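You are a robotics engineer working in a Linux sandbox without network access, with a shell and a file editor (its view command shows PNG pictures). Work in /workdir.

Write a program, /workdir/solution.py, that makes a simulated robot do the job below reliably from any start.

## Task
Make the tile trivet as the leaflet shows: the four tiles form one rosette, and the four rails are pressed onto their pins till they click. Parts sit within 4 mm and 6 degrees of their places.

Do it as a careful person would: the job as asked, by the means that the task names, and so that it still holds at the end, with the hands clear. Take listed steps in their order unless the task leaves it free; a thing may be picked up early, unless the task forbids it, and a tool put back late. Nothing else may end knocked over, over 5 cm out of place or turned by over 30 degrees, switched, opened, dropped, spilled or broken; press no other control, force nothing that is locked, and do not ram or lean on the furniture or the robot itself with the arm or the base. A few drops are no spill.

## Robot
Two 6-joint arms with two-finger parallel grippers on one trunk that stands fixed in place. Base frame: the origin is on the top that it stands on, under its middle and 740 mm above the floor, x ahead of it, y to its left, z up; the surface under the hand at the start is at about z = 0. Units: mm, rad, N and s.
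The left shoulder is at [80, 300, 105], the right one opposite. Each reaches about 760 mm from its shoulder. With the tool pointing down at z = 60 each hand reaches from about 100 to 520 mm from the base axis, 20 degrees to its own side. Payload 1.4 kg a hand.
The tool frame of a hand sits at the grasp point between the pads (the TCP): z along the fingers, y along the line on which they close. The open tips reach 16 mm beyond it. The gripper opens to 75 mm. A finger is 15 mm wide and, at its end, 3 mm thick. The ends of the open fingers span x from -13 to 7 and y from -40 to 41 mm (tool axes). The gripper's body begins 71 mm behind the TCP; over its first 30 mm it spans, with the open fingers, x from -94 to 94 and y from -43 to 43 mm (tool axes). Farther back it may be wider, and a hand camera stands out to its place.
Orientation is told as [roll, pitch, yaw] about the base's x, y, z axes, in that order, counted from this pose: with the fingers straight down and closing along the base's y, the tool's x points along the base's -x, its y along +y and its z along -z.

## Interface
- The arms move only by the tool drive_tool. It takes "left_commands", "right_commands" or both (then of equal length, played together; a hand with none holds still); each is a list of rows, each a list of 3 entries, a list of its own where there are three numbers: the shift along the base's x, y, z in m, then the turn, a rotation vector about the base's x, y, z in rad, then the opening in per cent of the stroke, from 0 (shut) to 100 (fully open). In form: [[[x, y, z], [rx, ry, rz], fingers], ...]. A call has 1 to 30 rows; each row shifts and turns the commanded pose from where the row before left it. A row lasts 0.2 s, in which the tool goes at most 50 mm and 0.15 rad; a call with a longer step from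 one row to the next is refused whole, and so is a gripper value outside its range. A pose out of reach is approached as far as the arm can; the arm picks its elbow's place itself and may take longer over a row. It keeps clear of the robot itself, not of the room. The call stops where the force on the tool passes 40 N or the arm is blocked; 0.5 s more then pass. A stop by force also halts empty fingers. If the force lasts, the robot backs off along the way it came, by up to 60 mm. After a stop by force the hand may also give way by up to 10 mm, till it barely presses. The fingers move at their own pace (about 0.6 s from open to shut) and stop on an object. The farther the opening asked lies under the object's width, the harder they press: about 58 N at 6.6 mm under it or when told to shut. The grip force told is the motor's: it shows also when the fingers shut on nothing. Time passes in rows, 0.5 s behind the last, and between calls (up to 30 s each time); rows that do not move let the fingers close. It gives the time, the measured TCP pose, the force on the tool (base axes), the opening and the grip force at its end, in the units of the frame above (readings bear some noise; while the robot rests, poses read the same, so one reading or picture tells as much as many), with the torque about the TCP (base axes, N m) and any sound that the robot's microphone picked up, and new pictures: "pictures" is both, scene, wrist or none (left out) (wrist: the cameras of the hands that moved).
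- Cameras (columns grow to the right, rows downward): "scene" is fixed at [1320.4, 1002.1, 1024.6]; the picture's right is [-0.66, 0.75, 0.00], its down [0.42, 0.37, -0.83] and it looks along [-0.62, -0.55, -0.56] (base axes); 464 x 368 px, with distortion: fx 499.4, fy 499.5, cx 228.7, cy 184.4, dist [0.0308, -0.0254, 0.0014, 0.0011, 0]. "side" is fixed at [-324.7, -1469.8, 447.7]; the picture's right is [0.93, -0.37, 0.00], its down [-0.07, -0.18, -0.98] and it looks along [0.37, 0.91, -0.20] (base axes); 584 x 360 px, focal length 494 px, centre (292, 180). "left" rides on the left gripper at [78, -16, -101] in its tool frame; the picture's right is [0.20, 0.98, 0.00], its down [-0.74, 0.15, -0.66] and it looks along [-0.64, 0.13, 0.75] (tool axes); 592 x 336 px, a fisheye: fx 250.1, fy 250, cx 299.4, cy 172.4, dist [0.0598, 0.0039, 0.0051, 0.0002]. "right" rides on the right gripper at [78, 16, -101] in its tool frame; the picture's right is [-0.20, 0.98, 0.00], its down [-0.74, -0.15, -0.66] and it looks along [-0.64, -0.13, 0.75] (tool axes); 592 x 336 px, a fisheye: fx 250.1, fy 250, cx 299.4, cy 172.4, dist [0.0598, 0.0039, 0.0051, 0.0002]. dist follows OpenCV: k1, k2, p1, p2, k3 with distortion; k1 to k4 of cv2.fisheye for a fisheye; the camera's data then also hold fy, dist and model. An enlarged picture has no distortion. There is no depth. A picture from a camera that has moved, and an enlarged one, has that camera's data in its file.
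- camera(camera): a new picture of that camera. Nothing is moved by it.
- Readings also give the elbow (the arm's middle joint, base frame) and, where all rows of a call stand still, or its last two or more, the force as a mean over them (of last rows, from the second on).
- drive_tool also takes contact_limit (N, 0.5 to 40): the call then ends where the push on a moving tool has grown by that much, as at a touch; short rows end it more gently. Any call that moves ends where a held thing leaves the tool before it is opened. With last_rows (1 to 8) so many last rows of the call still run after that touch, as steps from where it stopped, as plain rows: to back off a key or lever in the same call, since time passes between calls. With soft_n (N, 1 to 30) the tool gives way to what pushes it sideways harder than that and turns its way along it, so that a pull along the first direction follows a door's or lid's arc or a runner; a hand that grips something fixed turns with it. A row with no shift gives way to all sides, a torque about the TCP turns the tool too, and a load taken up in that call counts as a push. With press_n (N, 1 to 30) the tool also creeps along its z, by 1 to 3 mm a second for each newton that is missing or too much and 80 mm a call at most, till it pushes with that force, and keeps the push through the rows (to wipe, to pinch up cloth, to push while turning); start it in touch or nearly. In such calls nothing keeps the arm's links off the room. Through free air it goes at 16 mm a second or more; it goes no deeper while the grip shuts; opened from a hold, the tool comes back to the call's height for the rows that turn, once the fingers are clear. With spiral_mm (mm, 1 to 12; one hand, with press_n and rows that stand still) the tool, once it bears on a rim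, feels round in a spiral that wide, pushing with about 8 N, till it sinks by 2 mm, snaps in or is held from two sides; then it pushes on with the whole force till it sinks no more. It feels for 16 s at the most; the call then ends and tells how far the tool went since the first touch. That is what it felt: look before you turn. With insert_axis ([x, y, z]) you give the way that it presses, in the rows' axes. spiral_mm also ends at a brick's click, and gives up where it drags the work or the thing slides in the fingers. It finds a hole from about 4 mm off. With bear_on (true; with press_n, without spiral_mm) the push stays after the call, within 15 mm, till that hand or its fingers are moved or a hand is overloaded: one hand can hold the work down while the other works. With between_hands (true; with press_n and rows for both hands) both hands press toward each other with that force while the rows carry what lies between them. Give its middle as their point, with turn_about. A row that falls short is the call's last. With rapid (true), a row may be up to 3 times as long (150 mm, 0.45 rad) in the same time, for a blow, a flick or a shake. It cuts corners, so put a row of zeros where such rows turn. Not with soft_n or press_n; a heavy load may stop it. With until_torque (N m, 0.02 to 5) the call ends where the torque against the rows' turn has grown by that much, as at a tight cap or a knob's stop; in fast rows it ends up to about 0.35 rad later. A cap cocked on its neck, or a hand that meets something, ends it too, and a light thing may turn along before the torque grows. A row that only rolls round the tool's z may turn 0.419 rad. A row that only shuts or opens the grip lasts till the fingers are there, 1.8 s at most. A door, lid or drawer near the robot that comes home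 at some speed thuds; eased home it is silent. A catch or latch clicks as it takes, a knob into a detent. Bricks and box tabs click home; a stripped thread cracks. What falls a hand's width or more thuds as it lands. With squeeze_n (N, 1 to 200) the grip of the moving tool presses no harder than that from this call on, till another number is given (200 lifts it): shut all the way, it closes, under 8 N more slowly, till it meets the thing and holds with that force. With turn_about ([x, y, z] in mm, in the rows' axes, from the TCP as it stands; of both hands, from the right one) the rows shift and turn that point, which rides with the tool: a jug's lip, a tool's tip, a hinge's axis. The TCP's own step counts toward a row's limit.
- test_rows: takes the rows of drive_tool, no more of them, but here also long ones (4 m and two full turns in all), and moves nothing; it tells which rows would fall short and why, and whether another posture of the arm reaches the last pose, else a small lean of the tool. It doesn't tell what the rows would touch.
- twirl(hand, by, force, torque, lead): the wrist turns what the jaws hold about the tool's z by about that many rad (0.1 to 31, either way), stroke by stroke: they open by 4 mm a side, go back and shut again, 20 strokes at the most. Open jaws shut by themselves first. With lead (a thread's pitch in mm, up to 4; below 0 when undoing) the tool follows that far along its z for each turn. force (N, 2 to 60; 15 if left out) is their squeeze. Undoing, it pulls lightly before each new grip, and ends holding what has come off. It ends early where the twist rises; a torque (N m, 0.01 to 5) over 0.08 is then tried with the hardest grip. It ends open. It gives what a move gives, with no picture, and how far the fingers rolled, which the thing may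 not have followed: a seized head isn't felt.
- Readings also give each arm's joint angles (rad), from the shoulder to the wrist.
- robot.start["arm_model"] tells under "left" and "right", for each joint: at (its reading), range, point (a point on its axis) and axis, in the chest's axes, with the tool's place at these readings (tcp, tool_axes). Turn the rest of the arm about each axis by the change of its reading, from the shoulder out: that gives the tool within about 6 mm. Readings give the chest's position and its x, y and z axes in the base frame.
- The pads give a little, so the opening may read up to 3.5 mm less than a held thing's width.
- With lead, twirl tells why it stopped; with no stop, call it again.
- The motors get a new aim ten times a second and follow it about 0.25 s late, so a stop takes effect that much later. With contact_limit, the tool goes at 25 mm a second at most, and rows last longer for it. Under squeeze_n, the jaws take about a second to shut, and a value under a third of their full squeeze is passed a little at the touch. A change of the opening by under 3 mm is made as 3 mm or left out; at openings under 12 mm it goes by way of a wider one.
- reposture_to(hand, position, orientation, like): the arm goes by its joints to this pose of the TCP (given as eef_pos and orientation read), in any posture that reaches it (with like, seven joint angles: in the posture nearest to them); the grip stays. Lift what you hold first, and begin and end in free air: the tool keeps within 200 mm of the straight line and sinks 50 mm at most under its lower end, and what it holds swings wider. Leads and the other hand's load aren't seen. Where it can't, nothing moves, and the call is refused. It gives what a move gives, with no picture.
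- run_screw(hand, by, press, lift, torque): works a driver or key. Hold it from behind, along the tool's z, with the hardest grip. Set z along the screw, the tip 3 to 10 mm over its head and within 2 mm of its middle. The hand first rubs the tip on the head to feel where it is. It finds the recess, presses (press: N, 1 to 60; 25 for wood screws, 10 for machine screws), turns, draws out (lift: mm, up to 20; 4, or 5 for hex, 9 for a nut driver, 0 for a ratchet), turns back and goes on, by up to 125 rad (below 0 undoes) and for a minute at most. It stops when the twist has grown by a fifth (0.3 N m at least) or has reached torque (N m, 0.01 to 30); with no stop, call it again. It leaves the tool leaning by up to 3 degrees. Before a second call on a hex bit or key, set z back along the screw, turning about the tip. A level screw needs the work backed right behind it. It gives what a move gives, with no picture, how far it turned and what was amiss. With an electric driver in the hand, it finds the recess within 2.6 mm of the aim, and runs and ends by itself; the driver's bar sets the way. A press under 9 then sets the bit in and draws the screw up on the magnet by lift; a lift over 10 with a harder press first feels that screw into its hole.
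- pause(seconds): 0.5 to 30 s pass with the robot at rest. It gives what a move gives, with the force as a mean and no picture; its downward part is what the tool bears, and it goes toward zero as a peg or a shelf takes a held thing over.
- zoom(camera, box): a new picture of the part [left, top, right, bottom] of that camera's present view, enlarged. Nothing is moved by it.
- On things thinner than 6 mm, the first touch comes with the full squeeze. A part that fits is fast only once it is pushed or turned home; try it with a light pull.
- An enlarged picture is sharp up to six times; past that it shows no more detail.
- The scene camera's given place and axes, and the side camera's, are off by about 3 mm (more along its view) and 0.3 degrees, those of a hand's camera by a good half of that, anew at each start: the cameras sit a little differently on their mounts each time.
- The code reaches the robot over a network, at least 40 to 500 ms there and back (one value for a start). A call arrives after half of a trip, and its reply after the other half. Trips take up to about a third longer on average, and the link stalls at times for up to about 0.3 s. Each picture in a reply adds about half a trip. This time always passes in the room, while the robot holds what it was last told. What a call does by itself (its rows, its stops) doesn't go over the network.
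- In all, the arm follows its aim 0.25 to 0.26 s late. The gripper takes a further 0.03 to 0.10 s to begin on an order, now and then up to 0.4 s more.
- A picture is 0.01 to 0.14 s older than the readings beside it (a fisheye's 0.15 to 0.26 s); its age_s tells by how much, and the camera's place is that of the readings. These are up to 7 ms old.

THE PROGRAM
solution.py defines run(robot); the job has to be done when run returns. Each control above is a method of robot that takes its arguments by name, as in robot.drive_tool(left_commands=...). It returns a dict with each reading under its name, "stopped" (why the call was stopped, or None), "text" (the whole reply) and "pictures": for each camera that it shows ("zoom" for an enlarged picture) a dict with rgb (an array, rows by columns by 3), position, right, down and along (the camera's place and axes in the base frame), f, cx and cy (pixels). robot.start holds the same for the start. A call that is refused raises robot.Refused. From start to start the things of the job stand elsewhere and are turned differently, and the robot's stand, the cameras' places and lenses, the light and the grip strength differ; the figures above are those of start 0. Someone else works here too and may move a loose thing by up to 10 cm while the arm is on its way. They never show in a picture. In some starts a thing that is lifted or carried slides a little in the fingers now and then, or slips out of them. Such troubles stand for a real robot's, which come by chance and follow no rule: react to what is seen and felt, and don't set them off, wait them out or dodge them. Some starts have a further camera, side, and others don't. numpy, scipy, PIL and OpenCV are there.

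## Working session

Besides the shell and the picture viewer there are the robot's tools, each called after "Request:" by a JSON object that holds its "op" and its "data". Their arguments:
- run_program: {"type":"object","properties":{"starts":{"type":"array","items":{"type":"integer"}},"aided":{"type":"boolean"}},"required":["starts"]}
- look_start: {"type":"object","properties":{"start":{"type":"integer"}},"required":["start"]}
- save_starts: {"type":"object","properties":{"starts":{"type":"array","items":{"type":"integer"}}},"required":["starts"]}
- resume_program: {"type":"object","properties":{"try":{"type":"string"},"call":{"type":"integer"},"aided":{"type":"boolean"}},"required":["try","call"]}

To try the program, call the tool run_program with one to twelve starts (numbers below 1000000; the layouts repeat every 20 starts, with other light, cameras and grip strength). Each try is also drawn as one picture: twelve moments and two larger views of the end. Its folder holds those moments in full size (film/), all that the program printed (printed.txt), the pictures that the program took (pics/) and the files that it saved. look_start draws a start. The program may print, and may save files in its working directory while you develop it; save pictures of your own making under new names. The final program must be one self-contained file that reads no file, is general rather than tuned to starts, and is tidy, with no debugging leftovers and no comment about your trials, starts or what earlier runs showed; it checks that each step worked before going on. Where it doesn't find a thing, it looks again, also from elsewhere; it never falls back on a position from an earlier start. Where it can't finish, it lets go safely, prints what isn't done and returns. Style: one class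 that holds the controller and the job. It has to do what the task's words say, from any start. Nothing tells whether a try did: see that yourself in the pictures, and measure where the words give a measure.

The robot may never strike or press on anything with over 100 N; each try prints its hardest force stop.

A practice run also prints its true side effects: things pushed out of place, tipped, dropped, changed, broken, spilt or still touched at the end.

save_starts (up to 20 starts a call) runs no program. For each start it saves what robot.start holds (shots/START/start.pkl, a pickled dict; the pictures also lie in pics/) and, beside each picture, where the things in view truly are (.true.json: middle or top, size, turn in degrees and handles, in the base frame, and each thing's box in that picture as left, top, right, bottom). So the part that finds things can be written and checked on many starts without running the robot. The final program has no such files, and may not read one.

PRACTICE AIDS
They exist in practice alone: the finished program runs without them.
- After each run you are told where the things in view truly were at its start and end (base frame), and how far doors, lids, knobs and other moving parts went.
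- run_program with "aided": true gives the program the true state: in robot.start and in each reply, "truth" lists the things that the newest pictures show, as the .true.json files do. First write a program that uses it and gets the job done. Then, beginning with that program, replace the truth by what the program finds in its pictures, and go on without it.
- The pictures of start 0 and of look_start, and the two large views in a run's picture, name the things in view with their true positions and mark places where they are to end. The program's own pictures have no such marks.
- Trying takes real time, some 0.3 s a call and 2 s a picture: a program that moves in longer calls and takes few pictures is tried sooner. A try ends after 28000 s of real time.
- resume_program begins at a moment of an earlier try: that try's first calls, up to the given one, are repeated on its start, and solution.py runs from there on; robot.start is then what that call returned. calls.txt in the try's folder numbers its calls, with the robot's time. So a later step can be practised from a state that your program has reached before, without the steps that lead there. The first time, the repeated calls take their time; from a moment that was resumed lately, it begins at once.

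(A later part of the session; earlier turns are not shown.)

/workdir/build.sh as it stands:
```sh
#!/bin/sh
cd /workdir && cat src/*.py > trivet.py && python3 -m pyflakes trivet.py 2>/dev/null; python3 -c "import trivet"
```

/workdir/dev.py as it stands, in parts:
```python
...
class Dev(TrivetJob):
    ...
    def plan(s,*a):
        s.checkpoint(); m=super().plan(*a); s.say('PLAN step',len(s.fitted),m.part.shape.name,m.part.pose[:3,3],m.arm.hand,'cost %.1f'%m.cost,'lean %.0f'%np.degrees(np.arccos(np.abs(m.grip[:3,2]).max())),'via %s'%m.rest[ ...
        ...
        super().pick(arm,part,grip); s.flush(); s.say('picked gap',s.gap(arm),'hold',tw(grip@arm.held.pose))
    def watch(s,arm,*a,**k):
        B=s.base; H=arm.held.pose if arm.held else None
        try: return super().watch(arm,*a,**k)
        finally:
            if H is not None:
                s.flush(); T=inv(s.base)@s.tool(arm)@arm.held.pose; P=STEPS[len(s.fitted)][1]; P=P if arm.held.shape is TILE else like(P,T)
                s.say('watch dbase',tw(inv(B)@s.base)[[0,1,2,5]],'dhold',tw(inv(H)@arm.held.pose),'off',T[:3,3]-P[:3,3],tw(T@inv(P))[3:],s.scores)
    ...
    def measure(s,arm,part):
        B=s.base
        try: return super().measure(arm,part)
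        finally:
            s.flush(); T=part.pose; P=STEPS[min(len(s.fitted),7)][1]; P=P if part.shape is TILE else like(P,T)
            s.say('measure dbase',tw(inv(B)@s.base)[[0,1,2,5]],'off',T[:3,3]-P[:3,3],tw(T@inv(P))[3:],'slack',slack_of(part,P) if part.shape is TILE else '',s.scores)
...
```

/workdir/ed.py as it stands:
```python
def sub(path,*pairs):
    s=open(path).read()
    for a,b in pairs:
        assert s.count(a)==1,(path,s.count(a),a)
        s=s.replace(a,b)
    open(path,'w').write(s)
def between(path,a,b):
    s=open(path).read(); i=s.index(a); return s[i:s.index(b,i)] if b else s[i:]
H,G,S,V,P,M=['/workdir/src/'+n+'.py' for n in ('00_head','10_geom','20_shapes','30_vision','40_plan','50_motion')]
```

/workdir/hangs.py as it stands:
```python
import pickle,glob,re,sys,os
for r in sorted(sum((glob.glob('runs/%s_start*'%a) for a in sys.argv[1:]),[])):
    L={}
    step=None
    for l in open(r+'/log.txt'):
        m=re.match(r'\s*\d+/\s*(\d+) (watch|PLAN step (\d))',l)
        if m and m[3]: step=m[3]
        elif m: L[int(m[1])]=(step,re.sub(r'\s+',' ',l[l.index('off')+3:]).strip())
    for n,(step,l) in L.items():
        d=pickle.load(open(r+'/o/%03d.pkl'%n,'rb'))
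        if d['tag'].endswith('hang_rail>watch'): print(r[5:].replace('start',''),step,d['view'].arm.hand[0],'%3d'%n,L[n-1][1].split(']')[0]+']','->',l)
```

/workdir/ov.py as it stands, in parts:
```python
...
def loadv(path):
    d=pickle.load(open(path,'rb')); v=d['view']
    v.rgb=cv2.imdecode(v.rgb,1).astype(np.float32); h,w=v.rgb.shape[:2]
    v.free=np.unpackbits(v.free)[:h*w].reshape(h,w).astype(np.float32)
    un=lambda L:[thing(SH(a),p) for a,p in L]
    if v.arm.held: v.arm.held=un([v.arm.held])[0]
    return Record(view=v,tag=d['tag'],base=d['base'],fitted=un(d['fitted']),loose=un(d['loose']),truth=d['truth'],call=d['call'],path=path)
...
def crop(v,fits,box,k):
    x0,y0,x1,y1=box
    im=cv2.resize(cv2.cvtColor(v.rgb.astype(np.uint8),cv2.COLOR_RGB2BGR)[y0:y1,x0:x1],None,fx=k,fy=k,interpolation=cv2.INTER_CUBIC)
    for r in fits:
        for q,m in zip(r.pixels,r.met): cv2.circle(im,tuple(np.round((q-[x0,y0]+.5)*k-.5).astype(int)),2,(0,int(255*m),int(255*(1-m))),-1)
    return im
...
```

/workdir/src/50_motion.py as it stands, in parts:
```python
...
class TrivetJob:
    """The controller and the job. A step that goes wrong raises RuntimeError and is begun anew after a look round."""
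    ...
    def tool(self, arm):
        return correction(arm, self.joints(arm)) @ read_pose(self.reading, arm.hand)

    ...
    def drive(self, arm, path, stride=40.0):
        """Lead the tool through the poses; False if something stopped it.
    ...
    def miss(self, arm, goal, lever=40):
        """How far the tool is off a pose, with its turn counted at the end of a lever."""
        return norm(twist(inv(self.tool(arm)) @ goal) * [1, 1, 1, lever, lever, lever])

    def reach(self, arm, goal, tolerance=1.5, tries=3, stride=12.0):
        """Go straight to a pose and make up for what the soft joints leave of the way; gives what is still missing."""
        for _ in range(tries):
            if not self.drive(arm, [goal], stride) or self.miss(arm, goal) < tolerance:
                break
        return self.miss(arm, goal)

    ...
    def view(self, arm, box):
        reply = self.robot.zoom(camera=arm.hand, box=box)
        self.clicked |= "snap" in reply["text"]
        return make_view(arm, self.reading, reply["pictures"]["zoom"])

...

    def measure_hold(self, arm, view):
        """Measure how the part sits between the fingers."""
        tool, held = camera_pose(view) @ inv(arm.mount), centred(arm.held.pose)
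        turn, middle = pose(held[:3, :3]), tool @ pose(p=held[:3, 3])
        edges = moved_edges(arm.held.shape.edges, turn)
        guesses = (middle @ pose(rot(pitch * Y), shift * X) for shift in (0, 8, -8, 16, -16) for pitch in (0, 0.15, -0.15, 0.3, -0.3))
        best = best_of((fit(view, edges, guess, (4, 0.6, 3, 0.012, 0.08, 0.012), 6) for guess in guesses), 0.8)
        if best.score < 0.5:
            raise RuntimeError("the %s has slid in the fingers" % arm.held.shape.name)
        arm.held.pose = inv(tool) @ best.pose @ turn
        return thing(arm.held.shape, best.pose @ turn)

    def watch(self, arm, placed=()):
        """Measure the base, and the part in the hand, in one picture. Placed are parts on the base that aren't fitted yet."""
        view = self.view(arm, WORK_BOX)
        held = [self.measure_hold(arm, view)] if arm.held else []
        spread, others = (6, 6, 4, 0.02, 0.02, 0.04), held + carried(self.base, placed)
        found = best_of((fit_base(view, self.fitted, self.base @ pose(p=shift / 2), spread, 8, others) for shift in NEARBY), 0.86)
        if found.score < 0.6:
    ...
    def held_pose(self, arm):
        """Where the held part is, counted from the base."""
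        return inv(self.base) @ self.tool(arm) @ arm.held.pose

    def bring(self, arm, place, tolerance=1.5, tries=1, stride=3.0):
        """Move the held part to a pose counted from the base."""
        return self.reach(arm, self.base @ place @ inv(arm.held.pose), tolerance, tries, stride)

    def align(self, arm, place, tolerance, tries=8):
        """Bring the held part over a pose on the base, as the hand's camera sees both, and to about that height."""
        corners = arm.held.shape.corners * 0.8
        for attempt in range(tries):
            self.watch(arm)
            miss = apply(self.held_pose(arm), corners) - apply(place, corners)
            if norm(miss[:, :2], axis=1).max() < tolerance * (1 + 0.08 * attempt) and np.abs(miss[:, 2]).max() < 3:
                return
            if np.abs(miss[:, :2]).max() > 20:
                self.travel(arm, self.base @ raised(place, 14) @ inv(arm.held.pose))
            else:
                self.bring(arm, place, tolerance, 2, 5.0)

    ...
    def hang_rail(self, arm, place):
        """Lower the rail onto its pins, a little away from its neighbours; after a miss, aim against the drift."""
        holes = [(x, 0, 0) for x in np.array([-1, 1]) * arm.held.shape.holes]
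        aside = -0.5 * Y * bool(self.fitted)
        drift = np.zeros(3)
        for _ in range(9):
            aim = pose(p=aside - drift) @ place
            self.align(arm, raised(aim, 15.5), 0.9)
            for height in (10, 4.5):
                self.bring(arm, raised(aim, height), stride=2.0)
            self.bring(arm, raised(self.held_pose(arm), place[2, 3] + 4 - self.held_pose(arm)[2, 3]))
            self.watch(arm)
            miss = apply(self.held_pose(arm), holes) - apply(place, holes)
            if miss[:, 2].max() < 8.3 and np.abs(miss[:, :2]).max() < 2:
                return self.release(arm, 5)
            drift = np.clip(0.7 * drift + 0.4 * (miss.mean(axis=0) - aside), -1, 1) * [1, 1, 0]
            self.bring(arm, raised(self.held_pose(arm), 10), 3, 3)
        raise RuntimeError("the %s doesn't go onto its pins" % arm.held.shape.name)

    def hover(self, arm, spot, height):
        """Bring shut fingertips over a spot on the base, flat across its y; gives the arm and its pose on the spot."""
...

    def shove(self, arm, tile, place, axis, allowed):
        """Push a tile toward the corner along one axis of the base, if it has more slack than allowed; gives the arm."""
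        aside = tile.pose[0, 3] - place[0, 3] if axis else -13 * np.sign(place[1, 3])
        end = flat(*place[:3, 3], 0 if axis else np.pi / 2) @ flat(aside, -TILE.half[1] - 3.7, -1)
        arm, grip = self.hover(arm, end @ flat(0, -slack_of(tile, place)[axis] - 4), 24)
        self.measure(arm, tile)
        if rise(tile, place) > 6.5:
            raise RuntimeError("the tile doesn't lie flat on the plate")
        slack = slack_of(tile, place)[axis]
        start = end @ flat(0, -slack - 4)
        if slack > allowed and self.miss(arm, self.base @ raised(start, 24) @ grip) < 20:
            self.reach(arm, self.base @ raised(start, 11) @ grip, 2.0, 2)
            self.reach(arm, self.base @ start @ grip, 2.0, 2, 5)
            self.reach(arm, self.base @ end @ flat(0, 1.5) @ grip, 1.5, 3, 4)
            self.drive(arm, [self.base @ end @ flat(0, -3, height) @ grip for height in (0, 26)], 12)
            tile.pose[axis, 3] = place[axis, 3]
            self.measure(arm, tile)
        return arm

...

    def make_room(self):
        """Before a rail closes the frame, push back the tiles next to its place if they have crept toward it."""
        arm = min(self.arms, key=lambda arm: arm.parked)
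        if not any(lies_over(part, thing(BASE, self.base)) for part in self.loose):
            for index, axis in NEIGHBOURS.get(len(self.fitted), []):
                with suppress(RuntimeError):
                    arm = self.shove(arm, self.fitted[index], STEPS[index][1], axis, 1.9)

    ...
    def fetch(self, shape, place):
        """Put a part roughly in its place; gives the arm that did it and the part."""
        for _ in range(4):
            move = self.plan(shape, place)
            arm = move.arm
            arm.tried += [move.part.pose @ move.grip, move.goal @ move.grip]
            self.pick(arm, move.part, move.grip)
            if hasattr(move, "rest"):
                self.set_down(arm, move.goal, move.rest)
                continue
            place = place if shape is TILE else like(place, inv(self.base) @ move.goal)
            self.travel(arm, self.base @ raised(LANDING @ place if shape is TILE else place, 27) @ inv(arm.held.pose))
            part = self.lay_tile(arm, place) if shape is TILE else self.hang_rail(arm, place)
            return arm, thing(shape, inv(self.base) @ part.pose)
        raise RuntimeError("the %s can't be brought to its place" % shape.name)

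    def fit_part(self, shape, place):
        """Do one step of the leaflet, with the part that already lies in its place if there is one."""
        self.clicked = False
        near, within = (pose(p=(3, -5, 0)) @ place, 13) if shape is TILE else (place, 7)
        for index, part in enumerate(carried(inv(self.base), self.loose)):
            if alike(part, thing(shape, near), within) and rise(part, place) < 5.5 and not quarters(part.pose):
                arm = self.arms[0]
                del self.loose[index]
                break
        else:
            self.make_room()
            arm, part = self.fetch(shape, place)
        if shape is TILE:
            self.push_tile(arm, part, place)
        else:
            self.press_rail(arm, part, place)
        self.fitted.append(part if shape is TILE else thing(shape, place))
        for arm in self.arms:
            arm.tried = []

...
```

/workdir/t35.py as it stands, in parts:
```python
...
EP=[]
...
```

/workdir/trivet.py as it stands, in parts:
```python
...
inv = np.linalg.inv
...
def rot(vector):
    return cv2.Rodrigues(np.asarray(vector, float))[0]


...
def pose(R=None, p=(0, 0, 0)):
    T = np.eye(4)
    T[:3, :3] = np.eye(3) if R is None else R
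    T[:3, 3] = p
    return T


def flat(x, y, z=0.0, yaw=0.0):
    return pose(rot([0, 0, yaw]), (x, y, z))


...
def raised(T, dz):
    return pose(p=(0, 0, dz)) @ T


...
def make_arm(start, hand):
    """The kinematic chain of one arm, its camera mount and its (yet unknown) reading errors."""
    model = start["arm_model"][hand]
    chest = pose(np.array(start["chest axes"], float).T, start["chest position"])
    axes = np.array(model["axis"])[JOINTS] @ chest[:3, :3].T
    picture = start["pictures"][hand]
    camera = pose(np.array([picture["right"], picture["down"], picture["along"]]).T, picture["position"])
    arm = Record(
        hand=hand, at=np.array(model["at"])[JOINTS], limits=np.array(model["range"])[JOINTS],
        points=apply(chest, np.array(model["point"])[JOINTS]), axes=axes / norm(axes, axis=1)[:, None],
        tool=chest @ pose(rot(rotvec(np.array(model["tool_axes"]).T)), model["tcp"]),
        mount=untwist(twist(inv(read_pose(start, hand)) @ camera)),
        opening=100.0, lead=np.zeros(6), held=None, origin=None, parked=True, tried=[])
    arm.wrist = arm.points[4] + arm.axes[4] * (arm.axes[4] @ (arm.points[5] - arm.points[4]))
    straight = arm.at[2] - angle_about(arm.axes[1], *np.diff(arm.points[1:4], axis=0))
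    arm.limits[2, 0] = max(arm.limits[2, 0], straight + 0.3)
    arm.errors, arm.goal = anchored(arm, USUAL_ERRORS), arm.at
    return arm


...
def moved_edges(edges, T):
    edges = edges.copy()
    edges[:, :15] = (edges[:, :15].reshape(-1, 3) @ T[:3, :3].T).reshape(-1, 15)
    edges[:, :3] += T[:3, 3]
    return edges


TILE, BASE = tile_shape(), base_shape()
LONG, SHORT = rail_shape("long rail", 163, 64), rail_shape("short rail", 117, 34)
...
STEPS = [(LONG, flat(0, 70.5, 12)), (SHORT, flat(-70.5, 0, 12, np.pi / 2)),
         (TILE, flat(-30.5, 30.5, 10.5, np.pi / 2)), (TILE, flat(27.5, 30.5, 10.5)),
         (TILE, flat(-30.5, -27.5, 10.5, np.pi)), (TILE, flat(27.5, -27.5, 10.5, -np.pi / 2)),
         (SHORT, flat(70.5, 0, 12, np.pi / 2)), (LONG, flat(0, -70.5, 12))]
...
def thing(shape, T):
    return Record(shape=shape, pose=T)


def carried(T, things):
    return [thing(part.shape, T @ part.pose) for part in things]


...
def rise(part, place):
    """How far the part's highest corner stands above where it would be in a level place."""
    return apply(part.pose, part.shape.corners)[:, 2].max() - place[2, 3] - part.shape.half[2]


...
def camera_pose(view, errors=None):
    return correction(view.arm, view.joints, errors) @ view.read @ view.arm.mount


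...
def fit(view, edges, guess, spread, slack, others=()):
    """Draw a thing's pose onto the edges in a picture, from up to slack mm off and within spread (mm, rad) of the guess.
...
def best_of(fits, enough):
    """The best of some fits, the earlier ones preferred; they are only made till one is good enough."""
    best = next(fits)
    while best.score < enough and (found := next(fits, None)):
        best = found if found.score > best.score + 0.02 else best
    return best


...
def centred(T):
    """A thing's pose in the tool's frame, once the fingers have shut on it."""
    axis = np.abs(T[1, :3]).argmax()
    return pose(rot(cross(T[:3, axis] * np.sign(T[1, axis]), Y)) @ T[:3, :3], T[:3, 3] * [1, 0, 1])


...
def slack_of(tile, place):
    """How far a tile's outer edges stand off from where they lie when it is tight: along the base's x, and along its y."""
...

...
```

```bash
cd /workdir && cat > t36.py <<'EOF'
from ov import *
R='runs/026_start54/o/%03d.pkl'
good=loadv(R%60).view.arm.held.pose; bad=loadv(R%61).view.arm.held.pose
ims=[]
for H,name in ((good,'good'),(bad,'bad')):
  row=[]
  for n in (55,56,59,60,68):
    d=loadv(R%n); v=d.view; tool=camera_pose(v)@inv(v.arm.mount)
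    f=fit(v,SHORT.edges,tool@H,(.01,.01,.01,1e-4,1e-4,1e-4),1,carried(d.base,d.fitted))
    im=crop(v,[f],(210,235,350,455),2.2); cv2.putText(im,'%d %s %.2f'%(n,name,f.score),(5,20),0,.7,(255,0,255),2); row.append(im)
  ims.append(np.hstack(row))
cv2.imwrite('v/a.png',np.vstack(ims))
EOF
python3 t36.py
```

```text
(no output)
```

View /workdir/v/a.png

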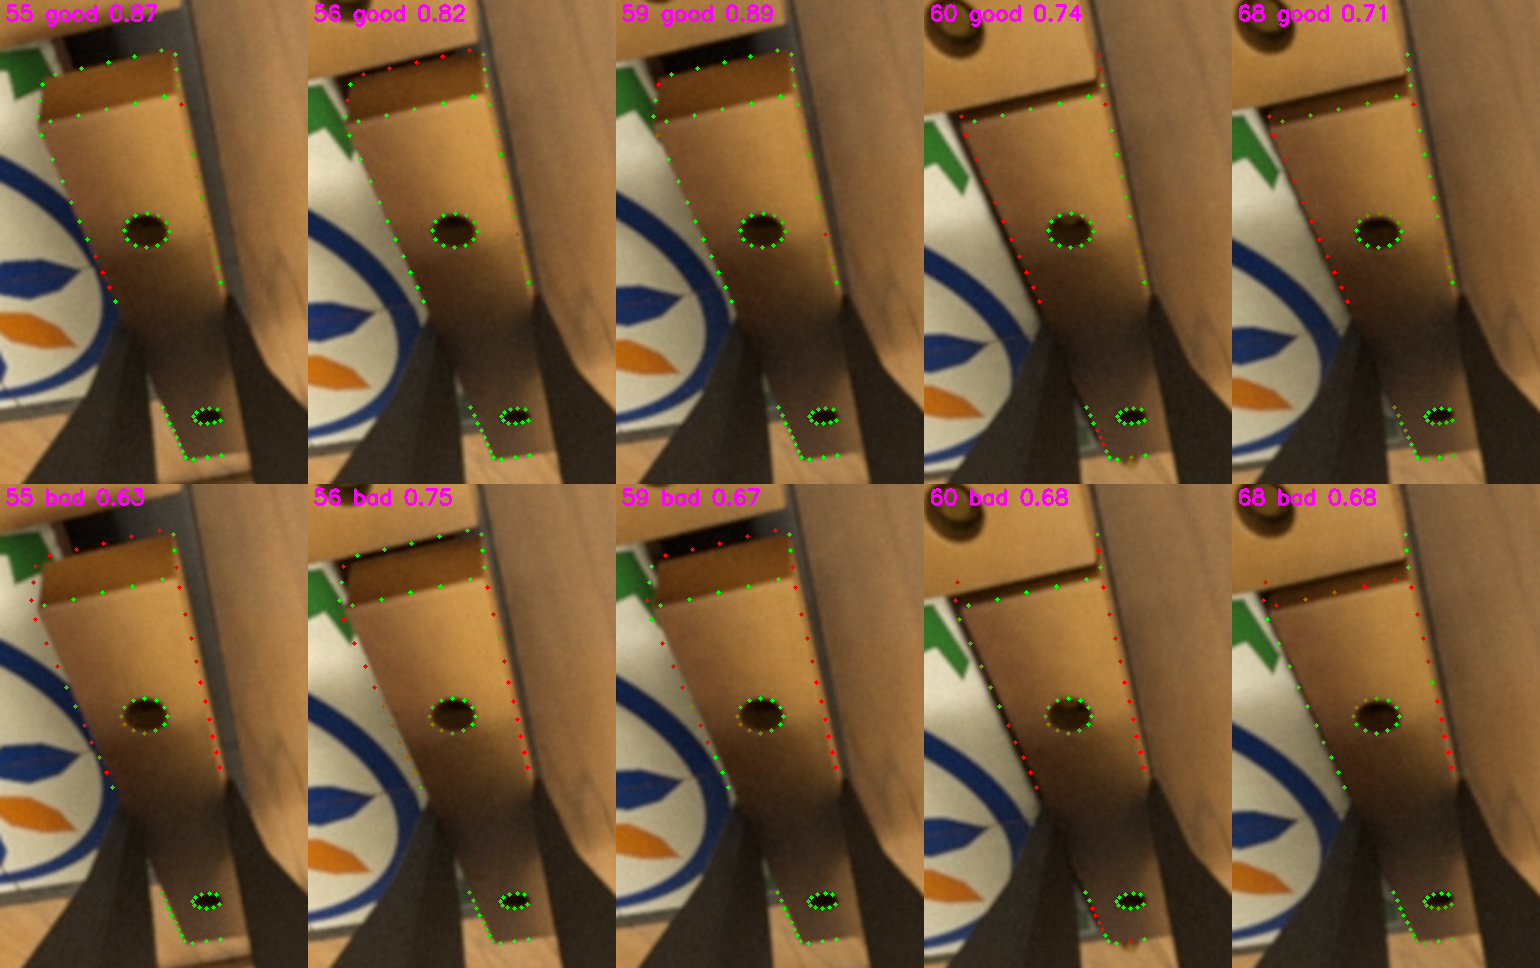

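```bash
cd /workdir && cat > t37.py <<'EOF'
from t35 import *
# score of the holes under the hold measured in the episode's first picture
for ep in EP:
    j=TrivetJob.__new__(TrivetJob); d=loadv(ep[0][0]); a=d.view.arm; j.measure_hold(a,d.view); H=a.held; out=[]
    marks=H.shape.edges[H.shape.edges[:,15:18].any(axis=1)]
    for p,_ in ep[:16]:
        d=loadv(p); v=d.view; tool=camera_pose(v)@inv(v.arm.mount)
        f=fit(v,marks,tool@H.pose,(.1,.1,.1,.002,.002,.002),1)
        out.append('%2.0f%s'%(f.score*100,'*' if d.tag.endswith('hang_rail>watch') else ''))
    if min(int(o.strip('*')) for o in out)<88: print(ep[0][0][5:].replace('start','').replace('/o/',' ')[:-4],H.shape.name[0],'seen %.2f'%f.seen,' '.join(out))
print(len(EP))
EOF
python3 t37.py
```

```text
022_43 020 s seen 1.00 95 95 86*
022_43 071 l seen 0.83 89 90 89 87 20* 20 19 20 20*
022_69 095 l seen 0.83 99 99 94 94 67* 77 72 72*
022_71 016 l seen 0.75 98 87 97*
023_45 022 s seen 0.96 95 95 70* 78 78 78 78 76*
023_47 056 l seen 0.83 98 97 97 87*
023_89 130 l seen 0.79 99 99 95 91* 88 94 99 91 82* 87 87 90 84* 86 85* 87
023_91 200 s seen 1.00 97 97 97 97 61*
026_54 055 s seen 0.92 90 91 91 91 91 92* 91 91 91 87* 87 86 87 86* 86 86
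026_54 114 s seen 0.79 89 90 89 88 88 88* 90 85* 83 83 84 83 66* 80 80 81
026_54 273 s seen 1.00 95 96 96 95 95 89* 92 92 92 88* 86 85 74* 79 78 79
026_58 104 l seen 0.83 99 99 89 74* 80 77 85*
50
```

```bash
cd /workdir && cat > e1.py <<'EOF'
from ed import *
sub(M,
(between(M,"    def measure_hold(","    def watch("),'''    def measure_hold(self, arm, view):
        """Measure how the part sits between the fingers. Close to the base, other edges crowd its outline;
        so a hold that is known stands for as long as the part's holes or print stay where they were."""
        tool, shape = camera_pose(view) @ inv(arm.mount), arm.held.shape
        marks = shape.edges[shape.edges[:, 15:18].any(axis=1)]
        if not arm.hold_known or fit(view, marks, tool @ arm.held.pose, (0.1,) * 3 + (0.002,) * 3, 1).score < 0.6:
            held = centred(arm.held.pose)
            turn, middle = pose(held[:3, :3]), tool @ pose(p=held[:3, 3])
            edges, spread = moved_edges(shape.edges, turn), (4, 0.6, 3, 0.012, 0.08, 0.012)
            guesses = (middle @ pose(rot(pitch * Y), shift * X)
                       for shift in (0, 8, -8, 16, -16) for pitch in (0, 0.15, -0.15, 0.3, -0.3))
            best = best_of((fit(view, edges, guess, spread, 6) for guess in guesses), 0.8)
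            if best.score < 0.5:
                raise RuntimeError("the %s has slid in the fingers" % shape.name)
            arm.held.pose, arm.hold_known = inv(tool) @ best.pose @ turn, True
        return thing(shape, tool @ arm.held.pose)

'''),
("""        corners = arm.held.shape.corners * 0.8
""","""        corners, arm.hold_known = arm.held.shape.corners * 0.8, False
"""),
("""            self.bring(arm, raised(self.held_pose(arm), 10), 3, 3)
""","""            self.bring(arm, raised(self.held_pose(arm), 22 - miss[:, 2].mean()), 3, 3)
"""),
(between(M,"    def shove(","    def make_room("),'''    def shove(self, arm, tile, place, axis, allowed, beyond=1.5):
        """Push a tile toward the corner along one axis of the base, if it has more slack than allowed; gives the arm.

        The fingers are sent a little beyond the point where the tile is tight."""
        aside = tile.pose[0, 3] - place[0, 3] if axis else -13 * np.sign(place[1, 3])
        end = flat(*place[:3, 3], 0 if axis else np.pi / 2) @ flat(aside, -TILE.half[1] - 3.7, -1)
        arm, grip = self.hover(arm, end @ flat(0, -slack_of(tile, place)[axis] - 4), 24)
        self.measure(arm, tile)
        if rise(tile, place) > 6.5:
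            raise RuntimeError("the tile doesn't lie flat on the plate")
        slack = slack_of(tile, place)[axis]
        start = end @ flat(0, -slack - 4)
        if slack > allowed and self.miss(arm, self.base @ raised(start, 24) @ grip) < 20:
            self.reach(arm, self.base @ raised(start, 11) @ grip, 2.0, 2)
            self.reach(arm, self.base @ start @ grip, 2.0, 2, 5)
            self.reach(arm, self.base @ end @ flat(0, beyond) @ grip, 1.5, 3, 4)
            self.drive(arm, [self.base @ end @ flat(0, -3, height) @ grip for height in (0, 26)], 12)
            tile.pose[axis, 3] = place[axis, 3]
            self.measure(arm, tile)
        return arm

    def push_tile(self, arm, tile, place):
        """Push the tile into the corner, across and along in turn and a little farther each time, till it sits tight."""
        for attempt in range(8):
            axis, allowed = 1 - attempt % 2, 1.2 + 0.1 * attempt
            if not attempt or slack_of(tile, place)[axis] > allowed:
                arm = self.shove(arm, tile, place, axis, 0.8, 1.7 + 0.25 * attempt)
            if slack_of(tile, place).max() < allowed:
                return
        raise RuntimeError("the tile doesn't go into its place")

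'''),
("STEPS[index][1], axis, 1.9)","STEPS[index][1], axis, 1.9, 2.2)"),
("allowed, beyond=1.5):","allowed, beyond):"),
("""            self.make_room()
            arm, part = self.fetch""","""            arm, part = self.fetch"""),
("""        for _ in range(4):
            move = self.plan(shape, place)
""","""        for _ in range(4):
            self.make_room()
            move = self.plan(shape, place)
"""))
sub(G,("held=None, origin=None,","held=None, hold_known=False, origin=None,"))
EOF
python3 e1.py && ./build.sh && python3 - <<'EOF'
s=open('/workdir/dev.py').read()
s=s.replace("P=STEPS[min(len(s.fitted),7)][1];","P=STEPS[([i for i,x in enumerate(s.fitted) if x is part]+[min(len(s.fitted),7)])[0]][1];")
open('/workdir/dev.py','w').write(s)
EOF
cat solution.py
```

```text
import sys; sys.path.insert(0,'/workdir')
from dev import *
def run(robot): go(Dev(robot))
```

Request:
{"op": "run_program", "data": {"starts": [54,58,74,76]}}

```text
start 54: the program ran to its end; ended at 382 s after 301 calls; force stops 0; side effects: none; picture: runs/027_start54/film.png
truly, at the start (base frame, mm): trivet base middle [378.0, 119.0, 11.0], turned -9.0 degrees; patterned tile middle [317.0, 422.0, 15.0], turned 179.0 degrees; patterned tile middle [292.0, 311.0, 15.0], turned 11.0 degrees; patterned tile middle [202.0, 313.0, 5.0], turned -173.0 degrees; patterned tile middle [430.0, 298.0, 15.0], turned -18.0 degrees; long rail middle [426.0, -159.0, 17.0], turned 78.0 degrees; short rail middle [204.0, -57.0, 17.0], turned 54.0 degrees; long rail middle [296.0, -198.0, 17.0], turned 104.0 degrees; short rail middle [203.0, -206.0, 17.0], turned 31.0 degrees; tile board middle [343.0, 400.0, 5.0], turned -92.0 degrees; rail board middle [326.0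, -147.0, 5.0], turned -89.0 degrees; jar carrier middle [575.0, -213.0, 16.0], turned -90.0 degrees; trivet leaflet middle [598.0, 126.0, 133.0], turned -90.0 degrees; pressure plate middle [325.0, -251.0, -244.0], turned -90.0 degrees; hoop board middle [215.0, -163.0, -260.0], turned -90.0 degrees
truly, at the end (base frame, mm): trivet base middle [378.0, 118.0, 11.0], turned -9.0 degrees; patterned tile middle [355.0, 150.0, 16.0], turned 81.0 degrees; patterned tile middle [404.0, 84.0, 16.0], turned -99.0 degrees; patterned tile middle [346.0, 93.0, 16.0], turned 171.0 degrees; patterned tile middle [412.0, 141.0, 16.0], turned -9.0 degrees; long rail middle [367.0, 49.0, 18.0], turned -9.0 degrees; short rail middle [448.0, 108.0, 18.0], turned 171.0 degrees; long rail middle [389.0, 188.0, 18.0], turned 171.0 degrees; short rail middle [309.0, 129.0, 18.0], turned -9.0 degrees; tile board middle [343.0, 400.0, 5.0], turned -92.0 degrees; rail board middle [326.0, -147.0, 5.0], turned -89.0 degrees; jar carrier middle [575.0, -213.0, 16.0], turned -90.0 degrees
The trivet is assembled.
 real time 493 s, 67 pictures, fitted 8

start 58: the program ran to its end; ended at 500 s after 366 calls; force stops 0; side effects: none; picture: runs/027_start58/film.png
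truly, at the start (base frame, mm): trivet base middle [345.0, -3.0, 11.0], turned 89.0 degrees; patterned tile middle [301.0, 342.0, 15.0], turned 115.0 degrees; patterned tile middle [225.0, 200.0, 13.0], turned 131.0 degrees; patterned tile middle [344.0, 215.0, 15.0], turned -75.0 degrees; patterned tile middle [444.0, 223.0, 14.0], turned -89.0 degrees; long rail middle [412.0, -233.0, 17.0], turned -84.0 degrees; short rail middle [299.0, -244.0, 17.0], turned 6.0 degrees; long rail middle [342.0, -278.0, 17.0], turned 99.0 degrees; short rail middle [172.0, -218.0, 13.0], turned -135.0 degrees; tile board middle [338.0, 261.0, 5.0], turned -90.0 degrees; rail board middle [328.0, -241.0, 5.0], turned -84.0 degrees; jar carrier middle [575.0, -313.0, 16.0], turned -90.0 degrees; trivet leaflet middle [595.0, 27.0, 133.0], turned -90.0 degrees
truly, at the end (base frame, mm): trivet base middle [345.0, -3.0, 11.0], turned 89.0 degrees; patterned tile middle [376.0, 26.0, 16.0], turned -1.0 degrees; patterned tile middle [318.0, 28.0, 16.0], turned 89.0 degrees; patterned tile middle [375.0, -32.0, 16.0], turned -91.0 degrees; patterned tile middle [316.0, -32.0, 16.0], turned 179.0 degrees; long rail middle [415.0, -5.0, 18.0], turned -91.0 degrees; short rail middle [346.0, 67.0, 18.0], turned 89.0 degrees; long rail middle [274.0, -2.0, 18.0], turned 89.0 degrees; short rail middle [344.0, -74.0, 18.0], turned -91.0 degrees; tile board middle [338.0, 261.0, 5.0], turned -90.0 degrees; rail board middle [328.0, -241.0, 5.0], turned -84.0 degrees; jar carrier middle [575.0, -313.0, 16.0], turned -90.0 degrees
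Setback: the tile isn't where it was
The trivet is assembled.
 real time 609 s, 85 pictures, fitted 8

start 74: the program ran to its end; ended at 506 s after 327 calls; force stops 0; side effects: none; picture: runs/027_start74/film.png
truly, at the start (base frame, mm): trivet base middle [378.0, 119.0, 11.0], turned -9.0 degrees; patterned tile middle [317.0, 422.0, 15.0], turned 179.0 degrees; patterned tile middle [292.0, 311.0, 15.0], turned 11.0 degrees; patterned tile middle [202.0, 313.0, 5.0], turned -173.0 degrees; patterned tile middle [430.0, 298.0, 15.0], turned -18.0 degrees; long rail middle [426.0, -159.0, 17.0], turned 78.0 degrees; short rail middle [204.0, -57.0, 17.0], turned 54.0 degrees; long rail middle [296.0, -198.0, 17.0], turned 104.0 degrees; short rail middle [203.0, -206.0, 17.0], turned 31.0 degrees; tile board middle [343.0, 400.0, 5.0], turned -92.0 degrees; rail board middle [326.0, -147.0, 5.0], turned -89.0 degrees; jar carrier middle [575.0, -213.0, 16.0], turned -90.0 degrees; trivet leaflet middle [598.0, 126.0, 133.0], turned -90.0 degrees; stave board middle [215.0, 417.0, -252.0], turned -90.0 degrees
truly, at the end (base frame, mm): trivet base middle [378.0, 118.0, 11.0], turned -9.0 degrees; patterned tile middle [355.0, 150.0, 16.0], turned 81.0 degrees; patterned tile middle [413.0, 141.0, 16.0], turned -9.0 degrees; patterned tile middle [346.0, 93.0, 16.0], turned 171.0 degrees; patterned tile middle [404.0, 84.0, 16.0], turned -99.0 degrees; long rail middle [368.0, 49.0, 18.0], turned -9.0 degrees; short rail middle [448.0, 108.0, 18.0], turned 171.0 degrees; long rail middle [389.0, 188.0, 18.0], turned 171.0 degrees; short rail middle [309.0, 129.0, 18.0], turned -9.0 degrees; tile board middle [343.0, 400.0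, 5.0], turned -92.0 degrees; rail board middle [326.0, -147.0, 5.0], turned -89.0 degrees; stave board middle [215.0, 417.0, -252.0], turned -90.0 degrees; jar carrier middle [575.0, -213.0, 16.0], turned -90.0 degrees
The trivet is assembled.
 real time 623 s, 74 pictures, fitted 8

start 76: the program ran to its end; ended at 636 s after 392 calls; force stops 0; side effects: none; picture: runs/027_start76/film.png
truly, at the start (base frame, mm): trivet base middle [319.0, -16.0, 11.0], turned 89.0 degrees; patterned tile middle [196.0, 281.0, 10.0], turned 63.0 degrees; patterned tile middle [263.0, 167.0, 14.0], turned 37.0 degrees; patterned tile middle [364.0, 365.0, 15.0], turned -98.0 degrees; patterned tile middle [364.0, 212.0, 15.0], turned -35.0 degrees; long rail middle [409.0, -260.0, 17.0], turned -92.0 degrees; short rail middle [306.0, -220.0, 17.0], turned -1.0 degrees; long rail middle [363.0, -220.0, 17.0], turned -91.0 degrees; short rail middle [214.0, -223.0, 17.0], turned -178.0 degrees; tile board middle [333.0, 278.0, 5.0], turned -87.0 degrees; rail board middle [335.0, -220.0, 5.0], turned -91.0 degrees; jar carrier middle [575.0, -313.0, 16.0], turned -90.0 degrees; trivet leaflet middle [586.0, 14.0, 133.0], turned -90.0 degrees
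truly, at the end (base frame, mm): trivet base middle [319.0, -16.0, 11.0], turned 89.0 degrees; patterned tile middle [349.0, -45.0, 16.0], turned -91.0 degrees; patterned tile middle [350.0, 14.0, 16.0], turned -1.0 degrees; patterned tile middle [292.0, 15.0, 16.0], turned 89.0 degrees; patterned tile middle [291.0, -44.0, 16.0], turned 179.0 degrees; long rail middle [390.0, -17.0, 18.0], turned -91.0 degrees; short rail middle [321.0, 55.0, 18.0], turned -91.0 degrees; long rail middle [249.0, -15.0, 18.0], turned -91.0 degrees; short rail middle [318.0, -86.0, 18.0], turned 88.0 degrees; tile board middle [333.0, 278.0, 5.0], turned -87.0 degrees; rail board middle [335.0, -220.0, 5.0], turned -91.0 degrees; jar carrier middle [575.0, -313.0, 16.0], turned -90.0 degrees
Setback: the tile isn't where it was
The trivet is assembled.
 real time 777 s, 92 pictures, fitted 8
```

```bash
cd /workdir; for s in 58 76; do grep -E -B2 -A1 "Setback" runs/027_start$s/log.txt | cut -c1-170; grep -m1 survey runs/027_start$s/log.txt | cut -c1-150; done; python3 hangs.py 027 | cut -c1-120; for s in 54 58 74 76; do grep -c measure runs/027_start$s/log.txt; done
```

```text
190/ 43 PLAN step 4 tile [225.52 201.08  14.24] left cost 0.0 lean 0 
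193/ 44 inspect [-0.  0.  0. -0.  0. -0.] 0.21/1.00
Setback: the tile isn't where it was
221/ 56 survey base [345.08  -3.16] -91.1 loose t180,230,8 t443,224,15 l342,-279,17 s171,-219,16 fix 2 1
 34/ 14 survey base [345.48  -3.16] -91.0 loose t344,216,16 t301,343,16 t226,201,14 t445,224,13 l413,-234,17 s172,-219,16 l343,-279,17 s299,-245,18 fi
130/ 31 PLAN step 3 tile [195.05 281.31  12.27] left cost 2.9 lean 8 
135/ 32 inspect [ 0. -0.  0. -0. -0.  0.] 0.21/1.00
Setback: the tile isn't where it was
163/ 44 survey base [318.57 -15.33] -91.0 loose t363,213,16 t363,366,16 t156,313,7 l364,-220,17 s214,-223,17 fix 2 1
 34/ 14 survey base [318.89 -15.52] -91.1 loose t363,213,16 t262,168,15 t363,367,16 t195,281,12 s306,-220,17 l409,-260,16 l363,-221,17 s214,-223,18 fi
027_54 0 r  20 [-0.11 -0.33 14.84] -> [-0.08 0.64 4.91] [-0.08 -0.12 0.18] 0.98/0.75 0.82/0.37
027_54 1 l  25 [-0.59 -0.02 15.1 ] -> [-0.12 -0.36 5.11] [0.05 0.19 0.15] 0.87/1.00 0.81/0.55
027_54 6 r  60 [ 0.4 -0.88 15.36] -> [0.56 0.99 3.36] [ 0.18 0.09 -0.01] 0.93/0.92 0.85/0.61
027_54 7 l  66 [ 0.83 -0.73 15.75] -> [ 0.64 -0.38 4.46] [ 0.27 -0.01 0.04] 0.92/0.83 0.89/0.56
027_58 0 r  19 [-0.47 0.09 16.44] -> [ 0.12 -0.26 4. ] [ 0.05 -0.11 -0.14] 0.98/0.83 0.83/0.36
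027_58 1 r  25 [ 0.35 0.24 15.67] -> [ 0.14 -0.23 2.16] [-0.23 0.08 -0.27] 0.96/1.00 0.91/0.54
027_58 6 r  75 [ 0.06 -1.31 14.47] -> [-0.05 -0.82 7.09] [-0.06 0.22 0.08] 0.94/1.00 0.90/0.57
027_58 7 r  84 [-0.27 -0.45 17.16] -> [0.44 0.3 6.15] [-0.02 0.19 0.02] 0.97/0.83 0.89/0.58
027_74 0 r  19 [ 0.38 -0.49 12.75] -> [-0.06 0.39 3.05] [ 0.16 -0.43 -0.15] 0.98/0.88 0.84/0.37
027_74 1 l  23 [-0.09 -0.7 14.83] -> [-0.07 -0.47 3.8 ] [-0.09 0.38 0.09] 0.90/1.00 0.87/0.55
027_74 6 r  54 [ 0.56 -0.34 14.71] -> [0.78 0.96 3.77] [0.34 0.23 0.01] 0.96/1.00 0.84/0.65
027_74 7 l  61 [ 0.65 -1.04 13.36] -> [-1.93 -0.01 11.49] [-0.1 -0.15 -0.1 ] 0.35/0.83 0.91/0.71 0.88/0.57
027_74 7 l  65 [ 1.05 0.02 16.14] -> [-1.09 0.27 11.58] [ 0.14 0.62 -0.19] 0.66/0.83 0.87/0.57
027_74 7 l  69 [ 1.8 -1.35 14.66] -> [-0.36 -1.78 11.19] [-0.05 -0.39 0.1 ] 0.16/0.83 0.90/0.70 0.88/0.57
027_74 7 l  73 [ 0.27 0.08 15.48] -> [ 1.77 -0.11 4.73] [ 0.16 0.54 -0.04] 0.96/0.83 0.88/0.56
027_76 0 r  18 [-0.36 0.4 17.07] -> [ 0.25 -0.28 2.56] [ 0.04 -0.63 -0.01] 0.99/0.79 0.88/0.40
027_76 1 r  25 [ 0.6 0.3 16.64] -> [ 0.15 -0.64 1.35] [-0.07 0.1 0.01] 0.98/1.00 0.88/0.55
027_76 6 r  74 [-0.17 -0.93 13.9 ] -> [-0.48 -1. 6.97] [ 0.2 -0.06 0.04] 0.92/1.00 0.91/0.56
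027_76 7 r  83 [ 0.46 0.27 14.94] -> [ 1.5 0.37 11.26] [ 0.21 1.7 -0.32] 0.53/0.79 0.94/0.69 0.88/0.60
027_76 7 r  87 [-1.15 -0.4 15.57] -> [-2.12 -0.49 10.8 ] [ 0.42 0.2 -0. ] 0.86/0.83 0.88/0.62
027_76 7 r  91 [ 0.81 0.06 15.4 ] -> [0.94 0.04 5. ] [-0.15 0.47 -0.04] 0.97/0.83 0.89/0.58
12
18
12
14
```

```bash
cd /workdir && awk 'length>120 {print FILENAME": "$0}' src/*.py | sed 's/^src\/\(..\)[a-z_]*.py/\1/'
```

```text
10:     """A tool pose about the arm's shoulder; the azimuth (degrees, like lean and roll) counts away from the other arm."""
20:     return [edge_point((a + b) / 2, (b - a) / norm(b - a), cross(b - a, Z) / norm(b - a), (up, up), change, False, weight)
20:         past = edges[(np.abs(edges[:, 3 + axis]) > 0.99) & (np.abs(edges[:, axis]) > half[axis] - 22) & (edges[:, 6:9] @ Z != 0)]
20:     return Record(name=name, half=half, edges=edges, lone=np.vstack(lone), period=np.radians(period), core=core, corners=corners)
20:                      for a, b, (out, steps, weight) in zip(corners, corners[1:], stretches) for s in np.linspace(*steps)])
20: BOARDS = [sheet_shape("board", (length / 2, 100, 5), [-0.5, -0.7, -0.5], period) for length, period in ((200, 90), (260, 180))]
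20: NEIGHBOURS = {6: [(5, 0), (3, 0)], 7: [(5, 1), (4, 1)]}  # the tiles beside each closing rail, and the axis that leads to it
20:     """Which face of a rail is its top doesn't show. It is the one that it was before, also if the rail has toppled since.
30:                   centre=np.array([picture["cx"], picture["cy"]]), joints=np.array(reading[arm.hand + "_joint angles"])[JOINTS])
30:     """For each edge point: how strong an edge there is at each pixel across it, and how a twist of the thing moves it."""
30:     """Draw a thing's pose onto the edges in a picture, from up to slack mm off and within spread (mm, rad) of the guess.
30:             weight = np.maximum(shown[:, 19], 0) * free * mass / (mass + 0.05 ** 3) / (width ** 2 + 3 * (found - jacobian @ step) ** 2)
30:     met = peak ** 2 / (peak ** 2 + 0.06 ** 2) * (peak > 0.8 * strength.max(axis=1)) * np.exp(-(found - jacobian @ step) ** 2)
30:         values = -edges[:, 19] * np.exp(2j * (np.arctan2(edges[:, 4], edges[:, 3]) + yaw)) / np.maximum(edges[:, 19], 0).sum()
30:         np.add.at(template, (np.round(places.imag).astype(int), np.round(places.real).astype(int)), np.c_[values.real, values.imag])
30:         for shape, lie in [(shape, np.eye(4)) for shape in shapes] + [(s, ON_SIDE) for s in shapes if s is LONG or s is SHORT]:
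30:         if room and find.merit > least and not any(overlap(find, other) or alike(find, other, 18) for other in chosen + known):
40:     hemmed = sum(other.shape is TILE and outside(part, apply(other.pose, TILE.corners)).min() < 5 for other in things) > 1
40:     """Poses on the table or a board between the shoulders where a part can rest with room for the fingers, the roomiest first."""
40:     spots = [(x, y, yaw) for x in shoulders[0, 0] + np.arange(120, 350, 20) for y in np.arange(*sorted(shoulders[:, 1]), 20)
40:     """How far a tile's outer edges stand off from where they lie when it is tight: along the base's x, and along its y."""
50: SURVEY = [(45, 250, 160, 5), (5, 230, 160, 5), (-35, 250, 160, 5), (-55, 330, 150, 10), (-28, 380, 140, 12), (12, 370, 140, 12)]
50:         return self.loose + self.boards + self.stands + carried(self.base, [thing(BASE, np.eye(4))] + pins + self.fitted)
50:         rows, aim = [], forward(arm, last + arm.lead + 0.4 * np.clip(arm.goal - last, -2 * STICTION, 2 * STICTION)) @ arm.tool
50:         """Press straight down with the fingertips, harder and harder till something clicks, and ease off the same way."""
50:         guesses = (turn_about(Z, part.pose[:3, 3], yaw) @ pose(p=shift) @ part.pose for yaw in (0, 0.1, -0.1) for shift in NEARBY)
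50:         """Measure the base, and the part in the hand, in one picture. Placed are parts on the base that aren't fitted yet."""
50:         found = best_of((fit_base(view, self.fitted, self.base @ pose(p=shift / 2), spread, 8, others) for shift in NEARBY), 0.86)
50:         found = fit(view, part.shape.edges, self.base @ part.pose, (5, 5, 3, 0.03, 0.05, 0.08), 7, carried(self.base, self.fitted))
50:             return best_move(takes(self.arms, part, flat(0, 0, 0, yaw_of(place)), things), [self.base @ LANDING @ place], things)
50:         moves = sorted((move for lie in lies for move in takes(self.arms, part, lie, things)), key=lambda move: move.cost)[:24]
50:         for spot, turn in product(free_spots(self.arms, part.shape, things)[:300] if moves else [], (np.eye(4), HALF_TURN)):
50:         """Push the tile into the corner, across and along in turn and a little farther each time, till it sits tight."""
```

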